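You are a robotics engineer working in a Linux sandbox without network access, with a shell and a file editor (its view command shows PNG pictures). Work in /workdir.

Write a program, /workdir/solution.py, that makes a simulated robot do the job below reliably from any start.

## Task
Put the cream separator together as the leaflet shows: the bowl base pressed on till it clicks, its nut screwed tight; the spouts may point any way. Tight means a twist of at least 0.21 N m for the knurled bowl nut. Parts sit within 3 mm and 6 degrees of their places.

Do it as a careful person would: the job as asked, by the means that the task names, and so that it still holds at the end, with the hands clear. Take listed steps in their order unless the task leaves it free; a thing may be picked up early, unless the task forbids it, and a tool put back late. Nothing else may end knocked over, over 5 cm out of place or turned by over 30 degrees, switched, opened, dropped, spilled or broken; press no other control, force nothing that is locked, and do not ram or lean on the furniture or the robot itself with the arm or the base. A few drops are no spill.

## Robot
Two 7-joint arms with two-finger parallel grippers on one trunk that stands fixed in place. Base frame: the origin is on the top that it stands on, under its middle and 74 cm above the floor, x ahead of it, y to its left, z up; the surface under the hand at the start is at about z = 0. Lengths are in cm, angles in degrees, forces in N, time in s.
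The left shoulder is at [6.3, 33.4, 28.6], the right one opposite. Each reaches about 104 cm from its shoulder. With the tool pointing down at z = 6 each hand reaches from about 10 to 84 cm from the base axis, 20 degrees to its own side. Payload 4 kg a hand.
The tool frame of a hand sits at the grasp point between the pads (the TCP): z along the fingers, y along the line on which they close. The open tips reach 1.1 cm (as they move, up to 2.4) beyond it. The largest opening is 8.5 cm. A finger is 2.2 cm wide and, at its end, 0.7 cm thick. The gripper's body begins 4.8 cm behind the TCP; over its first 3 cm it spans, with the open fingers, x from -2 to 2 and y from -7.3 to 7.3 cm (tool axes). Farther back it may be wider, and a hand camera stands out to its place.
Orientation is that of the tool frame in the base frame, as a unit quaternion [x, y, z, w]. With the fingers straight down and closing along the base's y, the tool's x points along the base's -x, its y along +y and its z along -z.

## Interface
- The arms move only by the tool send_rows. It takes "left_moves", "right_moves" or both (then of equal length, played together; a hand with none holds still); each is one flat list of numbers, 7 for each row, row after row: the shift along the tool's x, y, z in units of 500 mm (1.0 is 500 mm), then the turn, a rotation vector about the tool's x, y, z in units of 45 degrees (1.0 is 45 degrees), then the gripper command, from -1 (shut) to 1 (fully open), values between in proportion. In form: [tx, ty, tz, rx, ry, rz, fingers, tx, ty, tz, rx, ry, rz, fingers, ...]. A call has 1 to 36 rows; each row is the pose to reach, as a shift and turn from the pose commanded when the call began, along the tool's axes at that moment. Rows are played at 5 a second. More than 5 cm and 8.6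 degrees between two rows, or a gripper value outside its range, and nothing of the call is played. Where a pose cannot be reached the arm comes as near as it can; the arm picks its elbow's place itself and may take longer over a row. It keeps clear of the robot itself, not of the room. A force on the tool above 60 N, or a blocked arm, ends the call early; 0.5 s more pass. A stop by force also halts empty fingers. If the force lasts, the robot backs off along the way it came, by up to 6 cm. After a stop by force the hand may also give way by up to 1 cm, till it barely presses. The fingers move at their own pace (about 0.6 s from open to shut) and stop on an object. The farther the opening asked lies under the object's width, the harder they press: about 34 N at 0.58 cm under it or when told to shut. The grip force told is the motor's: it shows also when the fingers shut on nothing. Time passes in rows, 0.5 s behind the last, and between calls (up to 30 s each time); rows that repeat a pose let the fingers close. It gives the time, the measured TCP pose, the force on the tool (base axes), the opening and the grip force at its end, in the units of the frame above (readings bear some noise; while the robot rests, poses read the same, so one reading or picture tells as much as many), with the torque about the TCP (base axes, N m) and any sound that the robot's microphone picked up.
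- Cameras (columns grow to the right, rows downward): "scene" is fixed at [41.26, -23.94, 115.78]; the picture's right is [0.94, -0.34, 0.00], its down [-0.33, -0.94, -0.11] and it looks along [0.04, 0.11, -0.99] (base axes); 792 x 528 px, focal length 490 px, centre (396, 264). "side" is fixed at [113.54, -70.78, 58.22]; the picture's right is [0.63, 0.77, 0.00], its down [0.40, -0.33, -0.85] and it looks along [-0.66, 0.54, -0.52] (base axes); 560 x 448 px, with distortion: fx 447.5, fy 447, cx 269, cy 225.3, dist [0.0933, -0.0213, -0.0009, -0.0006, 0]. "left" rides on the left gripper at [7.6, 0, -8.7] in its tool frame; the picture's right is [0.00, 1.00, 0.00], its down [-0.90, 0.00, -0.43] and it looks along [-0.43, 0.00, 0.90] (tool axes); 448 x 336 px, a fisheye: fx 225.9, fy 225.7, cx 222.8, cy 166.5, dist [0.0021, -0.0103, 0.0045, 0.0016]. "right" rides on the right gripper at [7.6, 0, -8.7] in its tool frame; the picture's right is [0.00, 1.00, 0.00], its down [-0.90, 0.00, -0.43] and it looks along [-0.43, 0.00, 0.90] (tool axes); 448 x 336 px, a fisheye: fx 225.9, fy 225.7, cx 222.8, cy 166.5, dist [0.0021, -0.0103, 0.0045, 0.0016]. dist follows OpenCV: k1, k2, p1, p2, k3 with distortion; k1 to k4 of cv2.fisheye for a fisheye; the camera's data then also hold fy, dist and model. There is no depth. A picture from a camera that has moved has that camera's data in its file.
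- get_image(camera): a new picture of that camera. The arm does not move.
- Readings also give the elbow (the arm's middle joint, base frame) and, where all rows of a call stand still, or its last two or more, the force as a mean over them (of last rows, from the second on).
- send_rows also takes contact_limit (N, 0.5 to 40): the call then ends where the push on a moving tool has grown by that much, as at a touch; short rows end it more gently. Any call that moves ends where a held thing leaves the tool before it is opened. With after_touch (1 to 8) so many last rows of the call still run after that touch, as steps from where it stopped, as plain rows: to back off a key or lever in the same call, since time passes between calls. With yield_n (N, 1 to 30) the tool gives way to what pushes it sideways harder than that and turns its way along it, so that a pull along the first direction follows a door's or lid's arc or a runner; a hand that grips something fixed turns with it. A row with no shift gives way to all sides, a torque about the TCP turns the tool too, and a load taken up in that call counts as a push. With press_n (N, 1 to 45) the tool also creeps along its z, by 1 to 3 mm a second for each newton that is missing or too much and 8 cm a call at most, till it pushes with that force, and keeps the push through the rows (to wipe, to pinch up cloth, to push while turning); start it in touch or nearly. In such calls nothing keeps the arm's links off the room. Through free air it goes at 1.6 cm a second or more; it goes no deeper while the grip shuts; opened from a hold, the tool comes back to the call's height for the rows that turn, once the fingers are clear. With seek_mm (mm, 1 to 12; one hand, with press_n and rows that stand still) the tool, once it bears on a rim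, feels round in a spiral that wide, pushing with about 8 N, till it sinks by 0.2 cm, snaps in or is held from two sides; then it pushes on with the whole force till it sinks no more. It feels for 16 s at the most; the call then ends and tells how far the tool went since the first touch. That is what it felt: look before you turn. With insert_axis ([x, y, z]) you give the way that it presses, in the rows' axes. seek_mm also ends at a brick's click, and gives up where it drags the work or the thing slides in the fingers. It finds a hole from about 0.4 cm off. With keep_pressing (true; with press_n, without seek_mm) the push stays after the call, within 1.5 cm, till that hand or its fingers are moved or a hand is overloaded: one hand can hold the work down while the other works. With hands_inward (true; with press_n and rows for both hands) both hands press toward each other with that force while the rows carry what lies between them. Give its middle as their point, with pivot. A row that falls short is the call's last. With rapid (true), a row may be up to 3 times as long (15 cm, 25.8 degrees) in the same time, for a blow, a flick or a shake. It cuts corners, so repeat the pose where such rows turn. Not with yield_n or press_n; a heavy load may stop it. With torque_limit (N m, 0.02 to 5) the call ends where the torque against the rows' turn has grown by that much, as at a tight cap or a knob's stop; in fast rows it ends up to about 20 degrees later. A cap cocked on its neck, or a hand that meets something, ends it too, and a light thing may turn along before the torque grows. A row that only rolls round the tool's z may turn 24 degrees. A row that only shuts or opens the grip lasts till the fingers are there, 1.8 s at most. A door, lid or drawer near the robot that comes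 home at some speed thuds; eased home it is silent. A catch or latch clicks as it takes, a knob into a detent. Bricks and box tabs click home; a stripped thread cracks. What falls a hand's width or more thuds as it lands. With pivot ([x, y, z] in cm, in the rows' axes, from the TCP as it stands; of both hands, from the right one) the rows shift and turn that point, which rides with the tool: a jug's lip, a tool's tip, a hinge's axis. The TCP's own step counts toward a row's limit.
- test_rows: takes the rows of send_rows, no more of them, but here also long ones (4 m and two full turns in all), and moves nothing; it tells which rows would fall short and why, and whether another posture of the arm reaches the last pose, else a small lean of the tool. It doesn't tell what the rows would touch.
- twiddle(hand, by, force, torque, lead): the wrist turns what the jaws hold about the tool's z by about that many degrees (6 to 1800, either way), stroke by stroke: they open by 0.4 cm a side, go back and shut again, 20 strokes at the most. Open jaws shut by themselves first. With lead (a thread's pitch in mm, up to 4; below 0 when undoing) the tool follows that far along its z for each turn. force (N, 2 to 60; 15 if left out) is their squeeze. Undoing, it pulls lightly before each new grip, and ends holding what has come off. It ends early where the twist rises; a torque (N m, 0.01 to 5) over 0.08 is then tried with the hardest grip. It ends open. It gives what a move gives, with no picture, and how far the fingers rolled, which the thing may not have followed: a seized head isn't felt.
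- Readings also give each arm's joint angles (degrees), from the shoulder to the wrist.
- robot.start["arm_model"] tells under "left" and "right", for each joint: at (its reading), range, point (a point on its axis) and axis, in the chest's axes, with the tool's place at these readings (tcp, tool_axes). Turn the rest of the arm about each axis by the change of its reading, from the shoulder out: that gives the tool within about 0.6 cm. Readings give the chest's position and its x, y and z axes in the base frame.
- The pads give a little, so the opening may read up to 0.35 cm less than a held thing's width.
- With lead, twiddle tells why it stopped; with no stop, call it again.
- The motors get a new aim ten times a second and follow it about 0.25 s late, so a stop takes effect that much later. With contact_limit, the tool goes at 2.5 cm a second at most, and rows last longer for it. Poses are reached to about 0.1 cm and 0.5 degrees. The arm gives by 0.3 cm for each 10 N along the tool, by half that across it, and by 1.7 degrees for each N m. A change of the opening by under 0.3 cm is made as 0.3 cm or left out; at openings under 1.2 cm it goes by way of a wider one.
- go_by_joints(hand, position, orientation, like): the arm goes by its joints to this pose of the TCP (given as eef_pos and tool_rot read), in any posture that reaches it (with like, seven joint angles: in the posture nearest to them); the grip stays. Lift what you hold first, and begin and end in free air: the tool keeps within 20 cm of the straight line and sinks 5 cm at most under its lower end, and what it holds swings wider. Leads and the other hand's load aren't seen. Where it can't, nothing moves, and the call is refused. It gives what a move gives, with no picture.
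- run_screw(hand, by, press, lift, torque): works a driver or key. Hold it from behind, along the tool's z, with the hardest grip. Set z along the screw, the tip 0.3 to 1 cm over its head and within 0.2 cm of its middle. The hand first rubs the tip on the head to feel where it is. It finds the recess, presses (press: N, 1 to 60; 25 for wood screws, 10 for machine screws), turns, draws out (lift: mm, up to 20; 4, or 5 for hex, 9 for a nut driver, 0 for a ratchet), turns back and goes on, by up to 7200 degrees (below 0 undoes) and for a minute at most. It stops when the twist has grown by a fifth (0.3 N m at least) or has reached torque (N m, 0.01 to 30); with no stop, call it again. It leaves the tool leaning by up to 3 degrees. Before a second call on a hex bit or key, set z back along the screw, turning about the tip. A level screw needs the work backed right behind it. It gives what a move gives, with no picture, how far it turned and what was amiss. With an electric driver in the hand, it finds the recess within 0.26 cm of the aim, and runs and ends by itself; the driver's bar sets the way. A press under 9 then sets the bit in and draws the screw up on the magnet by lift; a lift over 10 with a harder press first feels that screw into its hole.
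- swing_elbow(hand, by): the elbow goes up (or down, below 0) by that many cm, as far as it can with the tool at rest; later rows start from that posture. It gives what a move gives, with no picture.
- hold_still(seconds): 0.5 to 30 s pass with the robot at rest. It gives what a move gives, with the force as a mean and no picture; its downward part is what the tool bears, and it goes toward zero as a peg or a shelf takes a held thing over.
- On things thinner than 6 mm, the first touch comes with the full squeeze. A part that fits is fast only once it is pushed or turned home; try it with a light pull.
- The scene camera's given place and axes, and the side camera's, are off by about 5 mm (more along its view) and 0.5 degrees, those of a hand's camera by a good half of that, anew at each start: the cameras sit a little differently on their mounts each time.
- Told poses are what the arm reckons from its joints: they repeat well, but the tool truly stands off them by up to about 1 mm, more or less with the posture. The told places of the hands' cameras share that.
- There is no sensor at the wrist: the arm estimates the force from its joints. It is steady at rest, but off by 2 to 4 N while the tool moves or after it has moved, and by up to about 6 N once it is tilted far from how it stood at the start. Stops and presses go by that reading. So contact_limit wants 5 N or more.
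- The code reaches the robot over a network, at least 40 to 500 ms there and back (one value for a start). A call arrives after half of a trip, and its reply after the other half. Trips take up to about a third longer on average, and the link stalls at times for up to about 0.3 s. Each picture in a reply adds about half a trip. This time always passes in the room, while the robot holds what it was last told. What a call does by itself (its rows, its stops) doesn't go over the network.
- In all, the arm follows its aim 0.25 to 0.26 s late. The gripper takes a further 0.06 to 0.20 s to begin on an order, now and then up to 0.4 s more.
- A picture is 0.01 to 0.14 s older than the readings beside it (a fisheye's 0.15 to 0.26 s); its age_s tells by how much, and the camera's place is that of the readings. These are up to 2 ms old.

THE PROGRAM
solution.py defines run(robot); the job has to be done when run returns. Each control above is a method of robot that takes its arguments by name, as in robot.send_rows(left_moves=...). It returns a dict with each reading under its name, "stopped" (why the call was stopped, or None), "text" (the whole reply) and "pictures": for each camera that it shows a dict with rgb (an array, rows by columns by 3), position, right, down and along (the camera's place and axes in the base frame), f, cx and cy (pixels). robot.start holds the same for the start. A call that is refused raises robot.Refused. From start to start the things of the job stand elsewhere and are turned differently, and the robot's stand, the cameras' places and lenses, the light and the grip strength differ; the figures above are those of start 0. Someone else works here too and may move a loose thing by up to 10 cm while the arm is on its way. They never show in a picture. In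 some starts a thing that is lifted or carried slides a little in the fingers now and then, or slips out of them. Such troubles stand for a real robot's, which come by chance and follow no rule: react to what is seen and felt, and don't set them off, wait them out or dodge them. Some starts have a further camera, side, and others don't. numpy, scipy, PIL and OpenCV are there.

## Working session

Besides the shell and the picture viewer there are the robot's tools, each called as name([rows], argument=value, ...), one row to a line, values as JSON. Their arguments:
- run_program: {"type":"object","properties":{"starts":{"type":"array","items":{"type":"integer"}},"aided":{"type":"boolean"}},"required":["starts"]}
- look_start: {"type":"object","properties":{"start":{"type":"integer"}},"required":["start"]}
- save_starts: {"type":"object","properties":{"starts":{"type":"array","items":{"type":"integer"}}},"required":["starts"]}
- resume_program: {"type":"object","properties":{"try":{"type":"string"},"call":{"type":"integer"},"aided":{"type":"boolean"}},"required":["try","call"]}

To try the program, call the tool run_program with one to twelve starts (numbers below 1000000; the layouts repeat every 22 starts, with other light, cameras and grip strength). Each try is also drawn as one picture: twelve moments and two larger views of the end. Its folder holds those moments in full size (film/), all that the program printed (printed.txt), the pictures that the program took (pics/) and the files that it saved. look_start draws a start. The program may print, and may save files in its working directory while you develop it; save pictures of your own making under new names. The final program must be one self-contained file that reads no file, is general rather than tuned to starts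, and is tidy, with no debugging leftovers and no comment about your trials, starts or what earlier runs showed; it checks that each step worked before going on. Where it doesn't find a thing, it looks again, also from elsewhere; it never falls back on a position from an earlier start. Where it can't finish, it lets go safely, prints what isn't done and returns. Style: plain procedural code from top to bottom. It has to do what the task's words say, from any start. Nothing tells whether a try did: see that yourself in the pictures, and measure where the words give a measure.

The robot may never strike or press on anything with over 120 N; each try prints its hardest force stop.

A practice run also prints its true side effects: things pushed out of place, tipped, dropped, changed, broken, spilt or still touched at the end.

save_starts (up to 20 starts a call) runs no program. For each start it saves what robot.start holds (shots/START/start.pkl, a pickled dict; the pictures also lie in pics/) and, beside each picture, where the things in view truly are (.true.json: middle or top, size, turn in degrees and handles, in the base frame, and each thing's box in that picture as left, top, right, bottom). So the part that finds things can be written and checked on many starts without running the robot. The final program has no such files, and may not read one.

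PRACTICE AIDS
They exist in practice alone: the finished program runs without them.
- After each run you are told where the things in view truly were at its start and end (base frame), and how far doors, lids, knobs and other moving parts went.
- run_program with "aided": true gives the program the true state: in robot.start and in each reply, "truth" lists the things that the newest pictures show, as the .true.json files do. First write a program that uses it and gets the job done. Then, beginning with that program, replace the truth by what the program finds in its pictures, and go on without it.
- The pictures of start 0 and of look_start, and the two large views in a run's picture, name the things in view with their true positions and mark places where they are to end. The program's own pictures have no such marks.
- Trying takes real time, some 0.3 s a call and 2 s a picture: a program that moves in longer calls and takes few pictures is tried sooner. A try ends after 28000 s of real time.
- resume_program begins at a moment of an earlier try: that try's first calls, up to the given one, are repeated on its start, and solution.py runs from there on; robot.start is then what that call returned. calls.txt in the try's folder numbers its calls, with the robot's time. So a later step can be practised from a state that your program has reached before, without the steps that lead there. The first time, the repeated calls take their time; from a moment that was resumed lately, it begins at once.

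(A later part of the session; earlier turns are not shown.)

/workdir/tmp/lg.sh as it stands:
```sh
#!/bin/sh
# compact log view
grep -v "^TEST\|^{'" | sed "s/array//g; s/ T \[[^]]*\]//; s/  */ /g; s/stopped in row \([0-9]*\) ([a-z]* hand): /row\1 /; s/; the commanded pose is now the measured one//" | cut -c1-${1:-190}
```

```bash
cd /workdir; n=$(grep -n "^down distributor 1 False" runs/020_start104/log.txt | cut -d: -f1); sed -n "$((n-36)),$((n+10))p" runs/020_start104/log.txt | tmp/lg.sh 200 | sed 's/ J \[[^]]*\]//'; grep -B3 -A2 "SHORT right \[ 44.83" runs/020_start104/log.txt | tmp/lg.sh 300; grep calibrated runs/020_start10[34]/log.txt
```

```text
 #63 t=187.2 r [ 41.65 -29.96 12.9 5.68 -14.03 0.12] F [-0.1, -0.8, 2.4] gap 2.8 0.0 
 #64 t=188.4 r [ 41.37 -29.97 14.98 5.68 -13.92 0.12] F [0.7, 1.7, 0.4] gap 2.8 0.0 
 SHORT right [ 41.47 -29.99 15.91 5.51 -14.17 -0.05]
 #65 t=190.2 r [ 41.4 -30.01 20.13 5.68 -13.92 0.12] F [0.2, -0.7, -0.6] gap 2.8 0.0 
seated base 1 [-0.04 0.02 0.02] tilt 0.2 match 0.82
== fit distributor 0
plan distributor right [-29.2 0. 0. ] 5.9
 #67 t=194.0 r [ 35.94 -50.39 13.02 -29.07 -0.08 -0.14] F [-0.5, -1.0, 0.8] gap 3.52 0.1 
spot distributor [ 36.05 -50.39 0. ] [(([ 36.34, -50.28, 0. ]), 0.81)]
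plan distributor right [-28.79 0. 0. ] 5.9
 #69 t=196.3 r [ 36.3 -50.21 9.23 -29.07 -0.08 -0.14] F [-0.2, -0.9, 1.1] gap 3.52 0.1 
spot distributor [ 36.34 -50.28 0. ] [(([ 36.33, -50.31, 0. ]), 0.76)]
 #71 t=197.9 r [ 36.29 -50.33 9.16 -29.07 -0.08 -0.14] F [0.4, -0.5, 1.6] gap 3.52 0.1 
 #72 t=199.9 r [ 36.29 -50.32 6.9 -29.07 -0.08 -0.14] F [-1.0, -2.4, 2.0] gap 3.52 0.1 
 #73 t=202.3 r [ 36.26 -50.31 5.57 -29.07 -0.08 -0.14] F [-0.2, -1.9, 2.9] gap 3.52 0.0 
 #74 t=203.9 r [ 36.27 -50.32 5.58 -28.6 -0.05 -0.25] F [-1.2, -0.7, 2.3] gap 2.04 37.5 
 true in tool bowl distributor [-0.07 0. 2.58] tilt 0 [36.2, -50.3, 3.0]
gripped distributor [ 36.33 -50.31 0. ] [ 36.35 -50.38 0. ] [0. 0. 1.] 0.77 gap 2.04
 #76 t=205.9 r [ 36.37 -50.3 8.09 -28.6 -0.05 -0.25] F [-0.9, -0.8, -1.3] gap 2.04 37.5 
 #77 t=209.0 r [ 40.88 -30.07 25.98 5.39 -0.01 -0.23] F [-0.1, -1.9, 0.4] gap 2.04 37.1 
 true in tool bowl distributor [0.02 0.02 2.48] tilt 0 [40.9, -30.1, 23.5]
steady distributor [-0.01 0.09 -0.09] match 0.73
hold distributor (([ 0.11, -0.01, 5.58]), ([-0., 0., -1.])) shift [-0. 0.08 -0.09] turn 0.2 match 0.73
 #79 t=211.7 r [ 40.97 -30.1 23.02 5.27 -0.01 -0.23] F [1.1, -1.3, 1.1] gap 2.04 37.5 
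 #80 t=213.5 r [ 40.98 -30.1 21.41 5.27 0.23 -0.01] F [-1.2, 1.7, 3.5] gap 2.04 37.9 
 #81 t=216.1 r [ 41.02 -30.08 20.39 5.27 0.23 -0.01] F [1.4, 2.1, 3.7] gap 2.04 37.6 
 #82 t=217.8 r [ 41.01 -30.09 19.43 5.27 0.23 0.1 ] F [1.5, -0.2, 3.4] gap 2.04 37.6 ['row4 touch']
 #83 t=219.4 r [ 41.02 -30.07 19.43 5.39 0.11 -0.12] F [1.8, -1.0, 3.4] gap 2.04 38.2 ['row4 touch']
down distributor 0 False (([ 41.14, -30.06, 13.85]), ([-0., -0., 1.])) rest 7.7
 true in tool bowl distributor [-0.03 0.02 2.53] tilt 0 [41.0, -30.1, 16.9]
steady distributor [-0.01 0.08 -0.01] match 0.72
hold distributor (([ 0.11, -0.01, 5.58]), ([-0., 0., -1.])) shift [-0. 0.07 -0.01] turn 0.2 match 0.72
 #85 t=220.9 r [ 40.99 -30.11 19.94 5.39 0.34 -0.02] F [0.4, 1.9, 0.0] gap 2.04 38.0 
 #86 t=221.8 r [ 40.99 -30.11 19.95 5.39 0.23 0.1 ] F [0.4, 1.9, 0.1] gap 2.04 38.0 
 #87 t=223.3 r [ 41. -30.08 19.44 5.39 0.11 -0.12] F [0.0, 0.8, 2.9] gap 2.04 38.1 ['row3 touch']
 #88 t=225.0 r [ 40.99 -30.09 19.44 5.39 0.23 0.1 ] F [0.0, 0.6, 2.4] gap 2.04 37.4 ['row4 touch']
down distributor 1 False (([ 41.12, -30.05, 13.86]), ([-0. , -0.01, 1. ])) rest 7.7
 #89 t=232.0 r [ 41. -29.99 13.29 5.5 -0.35 -0.21] F [-0.6, -0.2, 2.2] gap 2.04 37.7 ['the right tool went since the first touch: [-0.01, 0.07, -6.14]', 'row10 it sank and b
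 #90 t=233.7 r [ 41. -30.01 13.29 5.5 -0.36 -0.33] F [0.3, -1.5, 1.2] gap 2.04 38.0 ['row4 touch']
down distributor 1 True (([ 41.07, -30.02, 7.71]), ([0.01, 0. , 1. ])) rest 7.7
 #91 t=235.1 r [ 41. -30.01 13.28 5.5 -0.36 -0.33] F [0.3, -1.4, 0.8] gap 3.56 0.0 
 #92 t=236.2 r [ 41.05 -30.01 16.32 5.5 -0.25 -0.33] F [0.2, -1.5, -0.2] gap 3.56 0.0 
 #93 t=237.6 r [ 40.99 -29.96 20.16 5.5 -0.36 -0.33] F [0.8, -2.4, -0.8] gap 3.56 0.0 
seated distributor 1 [-0.02 -0. -0.04] tilt 0.3 match 0.71
== fit disc 0
plan disc right [45.99 0. 0. ] 5.4
 #95 t=241.4 r [ 54.21 -45.6 11.52 46.16 -0.21 0.09] F [-1.0, -0.6, 2.0] gap 6.84 0.0 
== fit base 0
plan base right [ -8.19 -14. 0. ] 4.0
 #42 t=142.6 r [ 44.76 -57.38 38.98 -31.32 0.17 -0.19] F [-2.0, -0.1, 1.7] gap 8.52 0.1 J [-175 -42 -86 65 -45 110 39] ['right hand out of reach, approached as far as the arm can: row 15 (row 15: joint 1 at its end (1 is at the shoulder); short by 0.5 cm and 1.0 degrees)']
 SHORT right [ 44.83 -57.88 39. -32. 0. 0. ]
 #43 t=150.8 r [ 44.79 -57.33 38.95 -31.21 0.31 -0.27] F [-0.6, -1.4, 1.8] gap 8.52 0.0 J [-29 20 5 67 -1 93 2] 
 #44 t=154.9 r [ 24.97 -36.22 17.31 -8.19 -14.17 0.14] F [-0.6, -0.4, 0.8] gap 2.8 0.0 J [-16 8 -7 130 1 57 0] 
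runs/020_start103/log.txt:calibrated left 6 [-0.11 -0.09 -0.68 -0.31 -0.02  0.13 40.92 29.98]
runs/020_start103/log.txt:calibrated right 6 [-0.24  0.17 -0.66 -0.25  0.21  0.03 41.09 29.82]
runs/020_start104/log.txt:calibrated left 6 [ -0.18  -0.03  -0.36  -0.47   0.1    0.32  40.9  -30.05]
runs/020_start104/log.txt:calibrated right 6 [  0.03  -0.28  -1.24   0.    -0.17  -0.02  41.06 -30.1 ]
```

```bash
cd /workdir; ls; wc -l dev/p*.py; cat dev/build.sh; cat dev/p1_head.py
```

```text
dev
old
pics
runs
shots
solution.py
start0
tmp
  154 dev/p1_head.py
  505 dev/p2_vision.py
  266 dev/p3_motion.py
  329 dev/p4_finding.py
  457 dev/p5_job.py
    4 dev/plan.py
 1715 total
#!/bin/sh
cd /workdir; cat dev/p[0-9]_*.py dev/instr.py dev/$1 > solution.py; python3 -c "import ast;ast.parse(open('/workdir/solution.py').read())"
"""Assemble the cream separator in the leaflet's order. Lengths in cm, angles in degrees.

Every part is a solid of revolution. Its pose is a pair (foot, axis): the middle of its
underside and the unit vector along which it stands.
"""
import cv2
import numpy as np
from scipy import ndimage
from scipy.optimize import least_squares
from scipy.spatial.transform import Rotation

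UP = np.array([0.0, 0.0, 1.0])
HANDS = ("left", "right")

# outline: half the cross-section as (radius, height), anticlockwise; rings: the edges that show
# in a picture, the plainest from above first; under: those that show from below; paint:
# (radius, height, colour) on the surface, the main colour first.
SHAPES = {
    "housing": dict(
        outline=[(0, 0), (7.6, 0), (7.6, .6), (6.8, .6), (5.6, 5.6), (5.13, 5.6), (5.13, 6),
                 (.8, 6), (.8, 6.3), (.4, 6.3), (.4, 7.2), (0, 7.2)],
        rings=[(5.13, 5.97), (7.6, .6), (.8, 6.2)],
        paint=[(6.2, 3.1, "red"), (7.1, .6, "red"), (2.5, 6, "steel"), (4.5, 6, "steel")]),
    "base": dict(
        outline=[(0, 0), (3.8, 0), (3.8, 1.65), (3.53, 1.65), (3.53, 1.25), (.6, 1.25),
                 (.6, 10.1), (0, 10.2)],
        rings=[(3.83, 1.65), (3.11, 1.28), (3.53, 1.62), (.58, 1.15), (.55, 10.08)],
        under=[(3.8, 0)],
        paint=[(1.5, 1.25, "steel"), (2.5, 1.25, "steel"), (3.3, 1.28, "gasket"), (2.5, 0, "steel")]),
    "distributor": dict(
        outline=[(.68, 1.2), (2.3, 0), (2.6, 0), (2.6, .33), (1.15, 1.4), (.95, 1.4), (.95, 6),
                 (.68, 6)],
        rings=[(2.59, .33), (.68, 6.05), (.95, 5.97)],
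        under=[(2.6, 0), (.68, 1.2)],
        paint=[(1.6, 1.07, "brass"), (2.2, .63, "brass"), (.95, 3.5, "brass"), (1.5, .59, "brass"),
               (.2, 6, "dark")]),
    "disc": dict(
        outline=[(1.07, 1.6), (2.55, 0), (2.8, 0), (2.8, .32), (1.39, 1.72), (1.39, 1.93),
                 (1.07, 1.93)],
        rings=[(2.81, .32), (1.07, 1.93), (1.39, 1.93)],
        under=[(2.8, 0), (2.55, 0), (1.07, 1.6)],
        paint=[(1.8, 1.31, "steel"), (2.4, .72, "steel"), (1.6, 1.03, "steel"), (2.3, .27, "steel")]),
    "necked disc": dict(
        outline=[(1.03, 1.6), (2.55, 0), (2.8, 0), (2.8, .35), (1.28, 1.75), (1.28, 3.4),
                 (1.03, 3.4)],
        rings=[(2.8, .35), (1.02, 3.45), (1.3, 1.74), (1.26, 3.37)],
        under=[(2.8, 0), (2.55, 0), (1.03, 1.6)],
        paint=[(1.7, 1.36, "copper"), (2.4, .72, "copper"), (1.28, 2.6, "copper"),
               (1.8, .79, "copper")]),
    "hood": dict(
        outline=[(.71, 7.3), (1.5, 7.3), (1.5, 5.8), (3.1, 4.1), (3.1, 0), (3.4, 0), (3.4, 4.18),
                 (1.79, 6), (1.79, 7.8), (.71, 7.8)],
        rings=[(3.41, 4.18), (.72, 7.83), (1.79, 7.75), (1.79, 6), (3.4, .05)],
        under=[(3.4, 0), (3.1, 0)],
        paint=[(1.25, 7.8, "steel"), (2.4, 5.31, "steel"), (3, 4.63, "steel"), (3.1, 1, "steel"),
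               (.2, 7.8, "dark")]),
    "nut": dict(
        outline=[(.68, 0), (1.35, 0), (1.35, 1.2), (.68, 1.2)],
        rings=[(1.33, 1.16), (.69, 1.23), (1.36, .06)],
        under=[(1.33, .04), (.69, -.03), (1.36, 1.14)],
        paint=[(1.02, 1.2, "pale brass"), (1.35, .6, "pale brass"), (1.02, 0, "pale brass"),
               (.2, 1.2, "dark")]),
    "skim spout": dict(
        outline=[(5.2, 0), (5.6, 0), (5.6, 7.4), (5.2, 7.4), (5.2, 4.7), (4, 4.95), (4, 4.35),
                 (5.2, 4.2)],
        rings=[(5.62, 7.37), (5.18, 7.32), (4.03, 4.37), (5.6, .05)],
        paint=[(5.4, 7.4, "blue"), (4.6, 4.83, "blue"), (5.6, 3, "blue"), (5.2, 6, "blue")]),
    "cream spout": dict(
        outline=[(2.62, .8), (4.8, .6), (4.8, 0), (5.1, 0), (5.1, .55), (5.62, .55), (5.62, 4.8),
                 (5.2, 4.8), (5.2, 1.05), (2.62, 1.1)],
        rings=[(5.63, 4.75), (2.63, 1.1), (5.18, 4.7), (5.63, .55)],
        paint=[(3.2, 1.09, "yellow"), (4.4, 1.07, "yellow"), (5.2, 3, "yellow")]),
    "float chamber": dict(
        outline=[(.35, 0), (5.1, 0), (5.1, .55), (5.62, .55), (5.62, 3.4), (5.2, 3.4), (5.2, .82),
                 (2.92, .82), (2.92, 1.45), (2.6, 1.45), (2.6, .82), (.35, .82)],
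        rings=[(5.63, 3.35), (2.94, 1.45), (.37, .8), (5.18, 3.3), (5.63, .55)],
        paint=[(1.6, .82, "steel"), (4, .82, "steel"), (5.4, 3.4, "steel")]),
    "float": dict(
        outline=[(0, 0), (2.2, 0), (2.4, .25), (2.4, 1.15), (.68, 1.36), (.68, 2.3), (0, 2.3)],
        rings=[(2.41, 1.15), (.68, 2.28), (.68, 1.37), (2.39, .25)],
        under=[(2.39, .25), (2.41, 1.15)],
        paint=[(.3, 2.3, "red"), (1.2, 1.3, "red"), (2, 1.2, "red"), (1.2, 0, "red")]),
    "tank": dict(
        outline=[(.62, 0), (5.1, 0), (5.1, .55), (6, .55), (7.5, 3.4), (8.25, 7.1), (7.95, 7.1),
                 (7.2, 3.5), (5.7, .88), (1.2, .88), (1.2, 2), (.62, 2)],
        rings=[(8.25, 7.03), (1.21, 1.98), (.64, 1.98), (1.2, .88), (5.7, .88)],
        paint=[(3, .88, "steel"), (5, .88, "steel"), (7.55, 5.2, "steel"), (.92, 2, "pale brass")]),
    "tap plug": dict(
        outline=[(0, 0), (.5, 0), (.58, 1.3), (1.02, 1.35), (1.02, 1.65), (.58, 2), (.58, 5.3),
                 (1.07, 5.47), (1.07, 7.05), (.8, 7.33), (0, 7.33)],
        rings=[(1.09, 7.06), (1.06, 5.47), (.8, 7.36), (1.01, 1.66), (.58, 2)],
        paint=[(.58, 2.6, "pale brass"), (.58, 3.6, "pale brass"), (.8, 1.83, "pale brass"),
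               (.4, 7.33, "slate"), (1.07, 6.2, "slate")]),
    "pipe": dict(outline=[(0, 0), (1.5, 0), (1.5, 6.8), (0, 6.8)]),
    "peg": dict(outline=[(0, 0), (1.15, 0), (1.15, 4.2), (.9, 4.2), (.9, 5.1), (0, 5.1)]),
    "post": dict(outline=[(0, 0), (7, 0), (7, 39), (0, 39)]),
}
# A spout's pipe: its height, and the mix of log(R/G), log(G/B) and brightness in which it stands out.
PIPES = {"skim spout": (5.3, (-1, -1, -.2)), "cream spout": (1.4, (1, 1, 1))}
RACK_HEIGHT = {"disc": 2.62, "tap plug": 1.4}
BOARD_HEIGHT, PEG_SPACING = 1.2, 7.55

# Colours as stretches (from, to, width) in log(R/G), log(G/B), with grey at the origin.
WOOD = np.array([.115, .14])
COLOURS = {
    "steel": ((-.04, -.04), (.025, .04), .045),
    "slate": ((-.04, -.07), (.02, .02), .05),
    "brass": ((.14, .34), (.36, 1.3), .07),
    "pale brass": ((.11, .24), (.36, 1.2), .07),
    "yellow": ((.11, .33), (.2, 1.1), .07),
    "copper": ((.33, .26), (.85, 1), .11),
    "red": ((.35, .05), (1.4, .35), .13),
    "gasket": ((.17, .01), (.8, .15), .08),
    "blue": ((-.14, -.1), (-1.2, -.6), .1),
}

# width: what the jaws hold; grip: how far over the part's foot; depth: how far the fingertips
# go beyond that; wall: the radius at which a wide part is held by its wall; seat: the foot's
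# height in the finished separator; entry: the foot's height where it first meets a close fit.
PARTS = {
    "base": dict(width=1.2, grip=6.5, depth=1, seat=6.45, entry=7.2),
    "distributor": dict(width=1.9, grip=4.2, depth=1, seat=7.7, entry=15.5),
    "disc": dict(width=5.6, grip=.16, depth=1.05, seat=7.95, entry=15),
    "necked disc": dict(width=2.55, grip=2.7, depth=.8, seat=11.35, entry=15),
    "hood": dict(width=3.6, grip=7, depth=.75, seat=7.7, entry=13.5),
    "nut": dict(width=2.7, grip=.75, depth=.45, seat=15.5, entry=16.7),
    "skim spout": dict(width=.4, grip=6.4, depth=1, wall=5.4, seat=5.62, entry=8),
    "cream spout": dict(width=.4, grip=3.2, depth=1, wall=5.4, seat=12.42, entry=13.5),
    "float chamber": dict(width=.4, grip=2.2, depth=1, wall=5.4, seat=16.62, entry=17.3),
    "float": dict(width=1.35, grip=1.95, depth=.42, seat=17.5, entry=18.2),
    "tank": dict(width=2.4, grip=1.6, depth=.5, seat=19.42, entry=20.2),
    "tap plug": dict(width=2.15, grip=6.2, depth=1, seat=20.4, entry=21.6),
}
# Where the first hand holds a part that lies or is upside down, to pass it to the other.
PASSING_GRIPS = {
    "base": dict(width=7.6, grip=.8, depth=.8),
    "distributor": dict(width=5.2, grip=.16, depth=1),
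    "disc": dict(width=5.6, grip=.16, depth=1.05),
    "necked disc": dict(width=5.6, grip=.17, depth=1.05),
    "hood": dict(width=6.8, grip=1.5, depth=1.2),
    "float": dict(width=4.8, grip=.6, depth=.6),
    "tap plug": dict(width=1.16, grip=3.3, depth=.8),
}
DISCS, DISC_PITCH = 7, .5
THREAD_PITCH, NUT_TORQUE = .2, .3
ORDER = ["base", "distributor", *["disc"] * DISCS, "necked disc", "hood", "nut", "skim spout",
         "cream spout", "float chamber", "float", "tank", "tap plug"]
FASTENED = ("base", "nut")
FULL_OPENING = 8.5
WHOLE_TABLE = (0, 95, -95, 95)
MEETING_POINT = np.array([46.0, 0.0, 42.0])

# How freely a fit may shift (cm) and turn (degrees) a pose, along and about three axes.
LEVEL, ANY_WAY = (1, 1, 0, 0, 0, 0), (1, 1, 1, 10, 10, 10)
```

```bash
cd /workdir; cat dev/p2_vision.py
```

```text
# ------------------------------------------------------------------ geometry

def unit(v):
    return v / np.maximum(np.linalg.norm(v, axis=-1, keepdims=True), 1e-9)


def heading(angle):
    return np.array([np.cos(np.radians(angle)), np.sin(np.radians(angle)), 0.0])


def bearing(v):
    return float(np.degrees(np.arctan2(v[1], v[0])))


def apart(a, b):
    """The level distance between two points."""
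    return float(np.hypot(a[0] - b[0], a[1] - b[1]))


def turn_by(vector):
    return Rotation.from_rotvec(vector, degrees=True).as_matrix()


def angle_between(a, b):
    return float(np.degrees(np.arccos(np.clip(a @ b, -1, 1))))


def frame_of(axis):
    side = unit(np.cross([0, 1, 0] if abs(axis[1]) < .9 else [1, 0, 0], axis))
    return np.column_stack([side, np.cross(axis, side), axis])


def circle(radius, height, count):
    a = np.arange(count) * 2 * np.pi / count
    return np.column_stack([radius * np.cos(a), radius * np.sin(a), np.full(count, float(height))])


def size_of(kind):
    """The part's greatest radius and its height."""
    return np.max(SHAPES[kind]["outline"], axis=0)


def is_wide(kind):
    return size_of(kind)[0] > 5


def surface_points(kind, pose, step=1.0):
    """Points all over the part at this pose."""
    outline = np.array(SHAPES[kind]["outline"], float)
    rings = [circle(*(a + (b - a) * share), int(8 + 4 * a[0] / step)) for a, b in zip(outline, outline[1:])
             for share in np.linspace(0, 1, int(np.linalg.norm(b - a) / step) + 2)]
    return pose[0] + np.vstack(rings) @ frame_of(pose[1]).T


def paint_of(kind):
    """The part's coloured rings as (radius, height, colour, the surface's normal)."""
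    shape = SHAPES[kind]
    if "spots" not in shape:
        starts = np.array(shape["outline"], float)
        spans = np.roll(starts, -1, 0) - starts
        shape["spots"] = []
        for radius, height, colour in shape["paint"]:
            offsets = (radius, height) - starts
            shares = np.clip((offsets * spans).sum(1) / (spans ** 2).sum(1), 0, 1)
            dr, dz = unit(spans[np.argmin(np.linalg.norm(offsets - shares[:, None] * spans, axis=1))])
            shape["spots"].append((radius, height, colour, (0, 1) if colour == "dark" else (dz, -dr)))
    return shape["spots"]


def section_of(kind):
    """The cross-section as a mask of 50 cells to the cm, a little inside the true surface."""
    shape = SHAPES[kind]
    if "section" not in shape:
        mask = np.zeros((600, 500), np.uint8)
        cv2.fillPoly(mask, [np.round(np.array(shape["outline"]) * 50).astype(np.int32)], 1)
        whole = np.pad(np.hstack([mask[:, ::-1], mask]), ((4, 0), (0, 0)))
        shape["section"] = cv2.erode(whole, np.ones((7, 7), np.uint8))[4:, 500:] > 0
    return shape["section"]


def fingertip(gap):
    """How far the tips reach beyond the TCP at this opening."""
    return 2.4 - 5.7 + np.sqrt(5.7 ** 2 - (gap / 2 - .6) ** 2)


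def box_points(low, high, step):
    spans = [np.linspace(a, b, int(np.ceil((b - a) / step)) + 1) for a, b in zip(low, high)]
    return np.stack(np.meshgrid(*spans, indexing="ij"), -1).reshape(-1, 3)


def gripper_boxes(gap):
    """Fingers, their links and the palm as boxes (low corner, high corner) in the tool frame."""
    tip, half = fingertip(gap), gap / 2
    boxes = [((-2, -6.5 - .1 * gap, -7.8), (2, 6.5 + .1 * gap, -4.8))]
    for width, inner, outer, back, front in ((1.1, half, half + .75, tip - 2, tip),
                                             (1.1, half, half + 1.4, tip - 3.8, tip - 2),
                                             (1.6, half + .3, half + 2.6, tip - 5, tip - 3.8),
                                             (2, half * .4, 5 + .25 * gap, -4.8, tip - 5)):
        boxes.append(((-width, inner, back), (width, outer, front)))
        boxes.append(((-width, -outer, back), (width, -inner, front)))
    return boxes


# ------------------------------------------------------------------ pictures

def project(view, points):
    x, y, z = np.moveaxis((points - view["eye"]) @ view["axes"], -1, 0)
    k = view["dist"]
    if view["model"] == "fisheye":
        r = np.maximum(np.hypot(x, y), 1e-9)
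        t = np.minimum(np.arctan2(r, z), 1.4)
        s = t * t
        scale = t * (1 + s * (k[0] + s * (k[1] + s * (k[2] + s * k[3])))) / r
        u, v = x * scale, y * scale
    else:
        a, b = x / np.maximum(z, 1e-3), y / np.maximum(z, 1e-3)
        s = np.minimum(a * a + b * b, 1.5)
        scale = 1 + s * (k[0] + s * (k[1] + s * k[4]))
        u = a * scale + 2 * k[2] * a * b + k[3] * (s + 2 * a * a)
        v = b * scale + 2 * k[3] * a * b + k[2] * (s + 2 * b * b)
    return np.stack([view["cx"] + view["fx"] * u, view["cy"] + view["fy"] * v], -1)


def sample(image, pixels, method=cv2.INTER_LINEAR):
    grid = np.clip(pixels, -9, 2000).astype(np.float32).reshape(len(pixels), -1, 2)
    values = cv2.remap(image, grid[..., 0], grid[..., 1], method)
    return values.reshape(pixels.shape[:-1] + image.shape[2:])


def chroma_of(rgb):
    log = np.log(cv2.GaussianBlur(rgb.astype(np.float32), (0, 0), .6) + 8)
    return log[..., :2] - log[..., 1:], log.mean(-1)


def white_balance(rgb):
    """A camera's colour cast and the wood's brightness, from the grey and the wood it shows."""
    chroma, light = chroma_of(rgb)
    lit = (light > 4.1) & (light < 5.45)
    bins = np.arange(-.305, .45, .01)
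    counts = np.histogram2d(*chroma[lit].T, bins=[bins, bins])[0]
    counts = np.sqrt(ndimage.gaussian_filter(counts, 1.5))
    both = (counts * ndimage.shift(counts, -WOOD / .01, order=1))[15:46, 15:46]
    cast = (np.array(np.unravel_index(np.argmax(both), both.shape)) - 15) * .01
    wooden = lit & (np.linalg.norm(chroma - cast - WOOD, axis=-1) < .05)
    return cast, float(np.median(light[wooden if wooden.any() else lit]))


def slopes_of(image):
    return cv2.Scharr(image, cv2.CV_32F, 1, 0) / 32, cv2.Scharr(image, cv2.CV_32F, 0, 1) / 32


def edge_field(gx, gy, floor):
    """Edge direction as a doubled angle; its length is near 1 at a clear edge and 0 elsewhere."""
    xx, yy, xy = (gx * gx).sum(-1), (gy * gy).sum(-1), (gx * gy).sum(-1)
    return np.stack([xx - yy, 2 * xy], -1) / (xx + yy + floor * floor)[..., None]


def remount(view, mount):
    """Correct a view's place by the camera's error on its mount (shift, turn)."""
    view["eye"] = view["told eye"] + view["told axes"] @ mount[:3]
    view["axes"] = view["told axes"] @ turn_by(mount[3:])


def make_view(picture, balance, mount, tool=None, gap=None):
    axes = np.column_stack([picture["right"], picture["down"], picture["along"]])
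    view = {"told eye": np.array(picture["position"], float),
            "told axes": Rotation.from_matrix(axes).as_matrix(),
            "model": picture.get("model"), "dist": picture.get("dist", np.zeros(5)),
            "fx": picture["f"], "fy": picture.get("fy", picture["f"]),
            "cx": picture["cx"], "cy": picture["cy"], "tool": tool, "maps": {}}
    remount(view, mount)
    cast, wood_light = balance
    chroma, light = chroma_of(picture["rgb"])
    view["chroma"], view["light"] = chroma - cast.astype(np.float32), light - wood_light
    view["image"] = cv2.GaussianBlur(picture["rgb"].astype(np.float32), (0, 0), .55)
    view["image"] *= 140 / np.exp(wood_light)
    view["gx"], view["gy"] = slopes_of(view["image"])
    view["edges"] = edge_field(view["gx"], view["gy"], 9)

    rows, columns = np.indices(light.shape)
    inside = np.zeros(light.shape, bool)
    inside[3:-3, 3:-3] = True
    if view["model"] == "fisheye":
        inside &= np.hypot(columns - view["cx"], rows - view["cy"]) < view["fx"]
    gripper = np.zeros(light.shape, np.uint8)
    if tool is not None:
        for low, high in gripper_boxes(gap):
            pixels = project(view, tool[0] + box_points(low, high, 1.5) @ tool[1].T)
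            cv2.fillConvexPoly(gripper, cv2.convexHull(np.round(pixels).astype(np.int32)), 1)
        gripper = cv2.dilate(gripper, np.ones((7, 7), np.uint8))
    view["inside"] = inside.astype(np.float32)
    view["free"] = (inside & (gripper == 0)).astype(np.float32)
    return view


def colour_map(view, colour):
    """How well each pixel has this colour, from 0 to 1."""
    if colour not in view["maps"]:
        if colour == "dark":
            match = np.clip((-view["light"] - .3) / .4, 0, 1)
        else:
            start, end, width = COLOURS[colour]
            offset, span = view["chroma"] - start, np.subtract(end, start)
            share = np.clip(offset @ span / (span @ span), 0, 1)[..., None]
            miss = np.linalg.norm(offset - share * span, axis=-1)
            match = np.exp(-.5 * (miss / (width * (1 + share[..., 0] * (span @ span > .1)))) ** 4)
            if colour == "steel":
                match *= np.clip((view["light"] + .9) / .3, 0, 1)
            if colour == "slate":
                match *= np.clip((.3 - view["light"]) / .15, 0, 1)
        view["maps"][colour] = match.astype(np.float32)
    return view["maps"][colour]


def in_sight(view, points, solids):
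    """Which points lie in the picture, hidden neither by the gripper nor by these solids."""
    pixels = project(view, points)
    seen = sample(view["free"], pixels) > .99
    if view["tool"] is not None:
        before_fingers = (points - view["tool"][0]) @ view["tool"][1] - (1.3, 0, 0)
        near = (before_fingers[:, 0] > 0) & (before_fingers[:, 2] < 2)
        seen |= near & (sample(view["inside"], pixels) > .99)
    steps = np.arange(.1, 13, .1)[None, :, None]
    rays = points[:, None] + unit(view["eye"] - points)[:, None] * steps
    for kind, (foot, axis) in solids:
        height = (rays - foot) @ axis
        radius = np.sqrt(np.maximum(((rays - foot) ** 2).sum(-1) - height ** 2, 0))
        cells = np.clip(height * 50 + .5, 0, 599), np.clip(radius * 50 + .5, 0, 499)
        seen &= ~section_of(kind)[cells[0].astype(int), cells[1].astype(int)].any(1)
    return seen


def visible_edges(view, kind, pose, others=()):
    """Points on the part's rings and side contours, with tangents, in the part's frame."""
    foot, axis = pose
    frame = frame_of(axis)
    eye = (view["eye"] - foot) @ frame
    points, tangents = [], []
    shape = SHAPES[kind]
    for radius, height in shape.get("under", shape["rings"]) if eye[2] < 0 else shape["rings"]:
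        ring = circle(radius, height, int(16 + 14 * radius))
        points.append(ring)
        tangents.append(unit(np.cross(UP, ring)))
    outline = np.array(shape["outline"], float)
    for (r0, z0), (r1, z1) in zip(outline, outline[1:]):
        if z1 - z0 < .9 or r1 == 0:
            continue
        cosine = (r0 + (r1 - r0) / (z1 - z0) * (eye[2] - z0)) / max(np.hypot(*eye[:2]), 1e-6)
        if abs(cosine) < .9:
            for side in (-1, 1):
                out = heading(bearing(eye) + side * np.degrees(np.arccos(cosine)))
                low, high = r0 * out + z0 * UP, r1 * out + z1 * UP
                shares = np.linspace(0, 1, int(3 * (z1 - z0)) + 2)[1:-1, None]
                points.append(low + shares * (high - low))
                tangents.append(np.tile(unit(high - low), (len(shares), 1)))
    points, tangents = np.vstack(points), np.vstack(tangents)
    seen = in_sight(view, foot + points @ frame.T, [(kind, pose), *others])
    return points[seen], tangents[seen]


def pixels_and_normals(view, points, tangents):
    pixels = project(view, points)
    along = unit(project(view, points + .02 * tangents) - pixels)
    return pixels, np.stack([along[..., 1], -along[..., 0]], -1)


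def edge_agreement(view, pixels, normals):
    field = sample(view["edges"], pixels)
    x, y = normals[..., 0], normals[..., 1]
    return field[..., 0] * (x * x - y * y) + field[..., 1] * 2 * x * y


def nearest_edges(view, pixels, normals, reach):
    """For each pixel the offset along its normal to the best edge, and that edge's weight."""
    steps = np.arange(-reach - .25, reach + .3, .25)
    line = pixels[:, None] + normals[:, None] * steps[None, :, None]
    gx, gy = (sample(view[name], line, cv2.INTER_CUBIC) for name in ("gx", "gy"))
    across = np.linalg.norm(gx * normals[:, None, :1] + gy * normals[:, None, 1:], axis=-1)
    peaks = (across[:, 1:-1] > across[:, :-2]) & (across[:, 1:-1] >= across[:, 2:])
    best = np.argmax(peaks * across[:, 1:-1] * np.exp(-.5 * (steps[1:-1] / reach) ** 2), 1) + 1
    index = np.arange(len(pixels))
    before, top, after = (across[index, best + k] for k in (-1, 0, 1))
    offsets = steps[best] + .125 * (before - after) / np.minimum(before - 2 * top + after, -1e-6)
    offsets = np.where(peaks.any(1), offsets, 0)
    agreement = edge_agreement(view, line[index, best], normals)
    return offsets, np.where(peaks.any(1), np.clip(agreement, 0, 1), 0)


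def moved(pose, change, axes, pivot):
    """The pose shifted and turned (change: six numbers along axes) about a point on its axis."""
    foot, axis = pose
    new_axis = turn_by(axes @ change[3:]) @ axis
    return foot + pivot * (axis - new_axis) + axes @ change[:3], new_axis


def fit_pose(views, kind, pose, freedom, axes=np.eye(3), pivot=0.0, others=()):
    """Pull the part's edges onto the pictures'; freedom is how far each of six numbers may go."""
    freedom = np.asarray(freedom, float)
    change = np.zeros(6)
    for reach in (2.5, 1.75, 1.25, 1.25):
        now = moved(pose, change, axes, pivot)
        frame, centre = frame_of(now[1]), now[0] + pivot * now[1]
        rows = []
        for view in views:
            points, tangents = visible_edges(view, kind, now, others)
            if len(points) < 12:
                continue
            arms = (points - pivot * UP) @ frame.T
            pixels, normals = pixels_and_normals(view, centre + arms, tangents @ frame.T)
            motions = [*axes.T, *(np.radians(np.cross(line, arms)) for line in axes.T)]
            slopes = [((project(view, centre + arms + .01 * motion) - pixels) * normals).sum(-1) / .01
                      for motion in motions]
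            rows.append(np.column_stack([*slopes, *nearest_edges(view, pixels, normals, reach)]))
        if not rows:
            break
        rows = np.vstack(rows)
        slope, offsets, weights = rows[:, :6] * freedom, rows[:, 6], rows[:, 7]
        step = np.zeros(6)
        for _ in range(6):
            trust = weights / (1 + ((offsets - slope @ step) / (.35 * reach)) ** 2)
            step = np.linalg.solve(slope.T @ (slope * trust[:, None]) + np.eye(6),
                                   slope.T @ (trust * offsets) - change / np.maximum(freedom, 1e-9))
        change += step * freedom
    return moved(pose, change, axes, pivot)


def visible_paint(view, kind, pose, others=()):
    """For each colour the points of the part that show it to the camera."""
    frame, painted = frame_of(pose[1]), {}
    for radius, height, colour, normal in paint_of(kind):
        spots = pose[0] + circle(radius, height, 20) @ frame.T
        facing = (unit(view["eye"] - spots) * (circle(*normal, 20) @ frame.T)).sum(1)
        spots = spots[facing > (.7 if colour == "dark" else .3)]
        # A hole shows dark only while the table closes it from below.
        if len(spots) > 3 and (colour != "dark" or pose[0][2] < 2):
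            painted.setdefault(colour, []).extend(spots[in_sight(view, spots, [(kind, pose), *others])])
    return {colour: np.array(spots) for colour, spots in painted.items() if len(spots) > 3}


def match_of(views, kind, pose, others=()):
    """How well the pictures show the part at this pose, by edges and colours, from 0 to 1."""
    foot, frame = pose[0], frame_of(pose[1])
    edges, shares = [], {}
    for view in views:
        points, tangents = visible_edges(view, kind, pose, others)
        if len(points) < 20:
            continue
        pixels, normals = pixels_and_normals(view, foot + points @ frame.T, tangents @ frame.T)
        offsets, weights = nearest_edges(view, pixels, normals, 1.5)
        edges.extend(weights * np.exp(-.5 * (offsets / .9) ** 2))
        for colour, spots in visible_paint(view, kind, pose, others).items():
            shares.setdefault(colour, []).extend(sample(colour_map(view, colour), project(view, spots)))
    colours = [np.mean(match) for match in shares.values()]
    return float(np.sqrt(np.mean(edges) * (np.mean(colours) + min(colours)) / 2)) if colours else 0.0


def edge_scores(views, kind, pose, changes, axes=np.eye(3), pivot=0.0, others=()):
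    """How well the part's edges lie on the pictures' after each of these changes of its pose."""
    frame = frame_of(pose[1])
    turns = turn_by(changes[:, 3:] @ axes.T).transpose(0, 2, 1)
    centres = pose[0] + pivot * pose[1] + changes[:, :3] @ axes.T
    scores = np.zeros(len(changes))
    for view in views:
        points, tangents = visible_edges(view, kind, pose, others)
        if len(points) >= 20:
            thin = slice(None, None, 1 + len(points) // 120)
            arms, tangents = (points[thin] - pivot * UP) @ frame.T, tangents[thin] @ frame.T
            for first in range(0, len(changes), 2000):
                some = slice(first, first + 2000)
                pixels, normals = pixels_and_normals(view, centres[some, None] + arms @ turns[some],
                                                     tangents @ turns[some])
                scores[some] += edge_agreement(view, pixels, normals).mean(1)
    return scores


def colour_scores(views, kind, pose, shifts):
    """How well the part's colours lie on the pictures' after each of these shifts."""
    scores = np.zeros(len(shifts))
    for view in views:
        painted = visible_paint(view, kind, pose)
        for colour, spots in painted.items():
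            pixels = project(view, shifts[:, None] + spots[::1 + len(spots) // 16])
            scores += sample(colour_map(view, colour), pixels).mean(1) / len(painted)
    return scores


def changes_within(spans):
    ranges = [np.arange(-int(far / step), int(far / step) + 1) * step for far, step in spans]
    return np.stack(np.meshgrid(*ranges, indexing="ij"), -1)


def search_pose(views, kind, pose, spans, freedom, axes=np.eye(3), pivot=0.0, others=()):
    """The best pose within spans (six pairs: how far, in what steps) of this one, and its match."""
    changes = changes_within(spans)
    flat = changes.reshape(-1, 6)
    scores = edge_scores(views, kind, pose, flat, axes, pivot, others).reshape(changes.shape[:-1])
    peaks = np.flatnonzero(scores == ndimage.maximum_filter(scores, 3))
    results = []
    for peak in peaks[np.argsort(-scores.ravel()[peaks])[:3]]:
        start = moved(pose, flat[peak], axes, pivot)
        fitted = fit_pose(views, kind, start, freedom, axes, pivot, others)
        results.append((fitted, match_of(views, kind, fitted, others)))
    return max(results, key=lambda result: result[1])


def plan_view(view, area, cell, height):
    """Where the cells of a level grid at this height lie in the picture."""
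    key = (area, cell, round(height * 2) / 2)
    if key not in view["maps"]:
        x, y = np.arange(area[0], area[1], cell), np.arange(area[2], area[3], cell)
        grid = np.stack(np.broadcast_arrays(x[:, None], y[None, :], key[2]), -1)
        view["maps"][key] = project(view, grid).astype(np.float32)
    return view["maps"][key]


def ring_kernel(radius, cell):
    """A ring-shaped weight, and the doubled angle of its normal, on a grid."""
    half = int(radius / cell) + 2
    x, y = np.indices((2 * half + 1, 2 * half + 1)) - half
    weight = np.clip(1 - abs(np.hypot(x, y) - radius / cell), 0, 1)
    angle = 2 * np.arctan2(x, y)
    return weight / weight.sum(), np.cos(angle), np.sin(angle)


def find_standing(view, kind, area, level, cell=.25, count=4):
    """Parts of this kind standing at this level within area (x0, x1, y0, y1), as (pose, match)."""
    edges, colours = 0, []
    for radius, height in SHAPES[kind]["rings"][:2]:
        flat = sample(view["image"], plan_view(view, area, cell, level + height))
        field = edge_field(*slopes_of(cv2.GaussianBlur(flat, (0, 0), .7)), 30 * cell)
        weight, cosine, sine = ring_kernel(radius, cell)
        edges += (cv2.filter2D(field[..., 0], -1, weight * cosine)
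                  + cv2.filter2D(field[..., 1], -1, weight * sine)) / 2
    for radius, height, colour, normal in paint_of(kind):
        if normal[1] > -.1:
            flat = sample(colour_map(view, colour), plan_view(view, area, cell, level + height))
            colours.append(cv2.filter2D(flat, -1, ring_kernel(radius, cell)[0]))
    scores = np.maximum(edges, 0) * np.mean(colours, 0)
    peaks = np.argwhere((scores == ndimage.maximum_filter(scores, int(2.5 / cell))) & (scores > .06))
    found = []
    for i, j in peaks[np.argsort(-scores[tuple(peaks.T)])[:count]]:
        foot = np.array([area[0] + i * cell, area[2] + j * cell, level])
        pose = fit_pose([view], kind, (foot, UP), LEVEL)
        found.append((pose, match_of([view], kind, pose)))
    return sorted(found, key=lambda result: -result[1])


def silhouette(view, solids):
    mask = np.zeros(view["free"].shape, np.uint8)
    for kind, pose in solids:
        pixels = np.clip(project(view, surface_points(kind, pose, 2)), -999, 999)
        cv2.fillConvexPoly(mask, cv2.convexHull(np.round(pixels).astype(np.int32)), 1)
    return mask


def coloured_places(views, kind, area, top, known, count):
    """Compact places in space where all views see the part's colour, apart from the known solids."""
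    cell = .5
    spans = np.arange(area[0], area[1], cell), np.arange(area[2], area[3], cell), np.arange(.5, top, cell)
    grid = np.stack(np.meshgrid(*spans, indexing="ij"), -1)
    votes, voters = 0, 0
    for view in views:
        pixels = project(view, grid.reshape(len(grid), -1, 3))
        seen = sample(view["free"] * (1 - silhouette(view, known)), pixels)
        votes += seen * sample(colour_map(view, SHAPES[kind]["paint"][0][2]), pixels)
        voters += seen
    solid = ((votes / np.maximum(voters, 2)) ** 4).reshape(grid.shape[:-1])
    blur = np.clip(size_of(kind)[0] / 2, 1, 1.4) / cell
    density = ndimage.gaussian_filter(solid, blur, mode=("nearest", "nearest", "constant"))
    density -= 1.5 * ndimage.gaussian_filter(density, (3 * blur, 3 * blur, 0), mode="nearest")
    peaks = np.argwhere((density == ndimage.maximum_filter(density, 7)) & (density > .02))
    return grid[tuple(peaks[np.argsort(-density[tuple(peaks.T)])[:count]].T)]


def stands_out(views, kind, pose, known):
    """The share of the part's surroundings in the pictures that hasn't its own colour."""
    shares = []
    for view in views:
        own = silhouette(view, [(kind, pose)])
        inner, outer = (cv2.dilate(own, np.ones((size, size), np.uint8)) for size in (7, 17))
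        border = (outer > inner) & (view["free"] > silhouette(view, known))
        shares.extend(1 - colour_map(view, SHAPES[kind]["paint"][0][2])[border])
    return float(np.mean(shares)) if shares else 1.0


def find_fallen(views, kind, place, others):
    """The part near this place, whichever way it lies, as (pose, match)."""
    pivot = size_of(kind)[1] * .45
    changes = changes_within([(1.65, .4)] * 2 + [(1.6, .5)] + [(0, 1)] * 3).reshape(-1, 6)
    guesses = []
    for index, height in enumerate(np.linspace(1, -1, int(np.clip(100 * pivot, 100, 250)))):
        axis = np.sqrt(1 - height ** 2) * heading(137.5 * index) + height * UP
        pose = place - pivot * axis, axis
        colours = colour_scores(views, kind, pose, changes[:, :3])
        likely = np.argsort(-colours)[:150]
        scores = colours[likely] + edge_scores(views, kind, pose, changes[likely])
        guesses.append((scores.max(), (pose[0] + changes[likely[np.argmax(scores)], :3], axis)))
    results = []
    for _, pose in sorted(guesses, key=lambda guess: -guess[0])[:len(guesses) // 14]:
        for _ in range(3):
            pose = fit_pose(views, kind, pose, ANY_WAY, pivot=pivot, others=others)
        results.append((pose, match_of(views, kind, pose, others)))
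    return max(results, key=lambda result: result[1])
```

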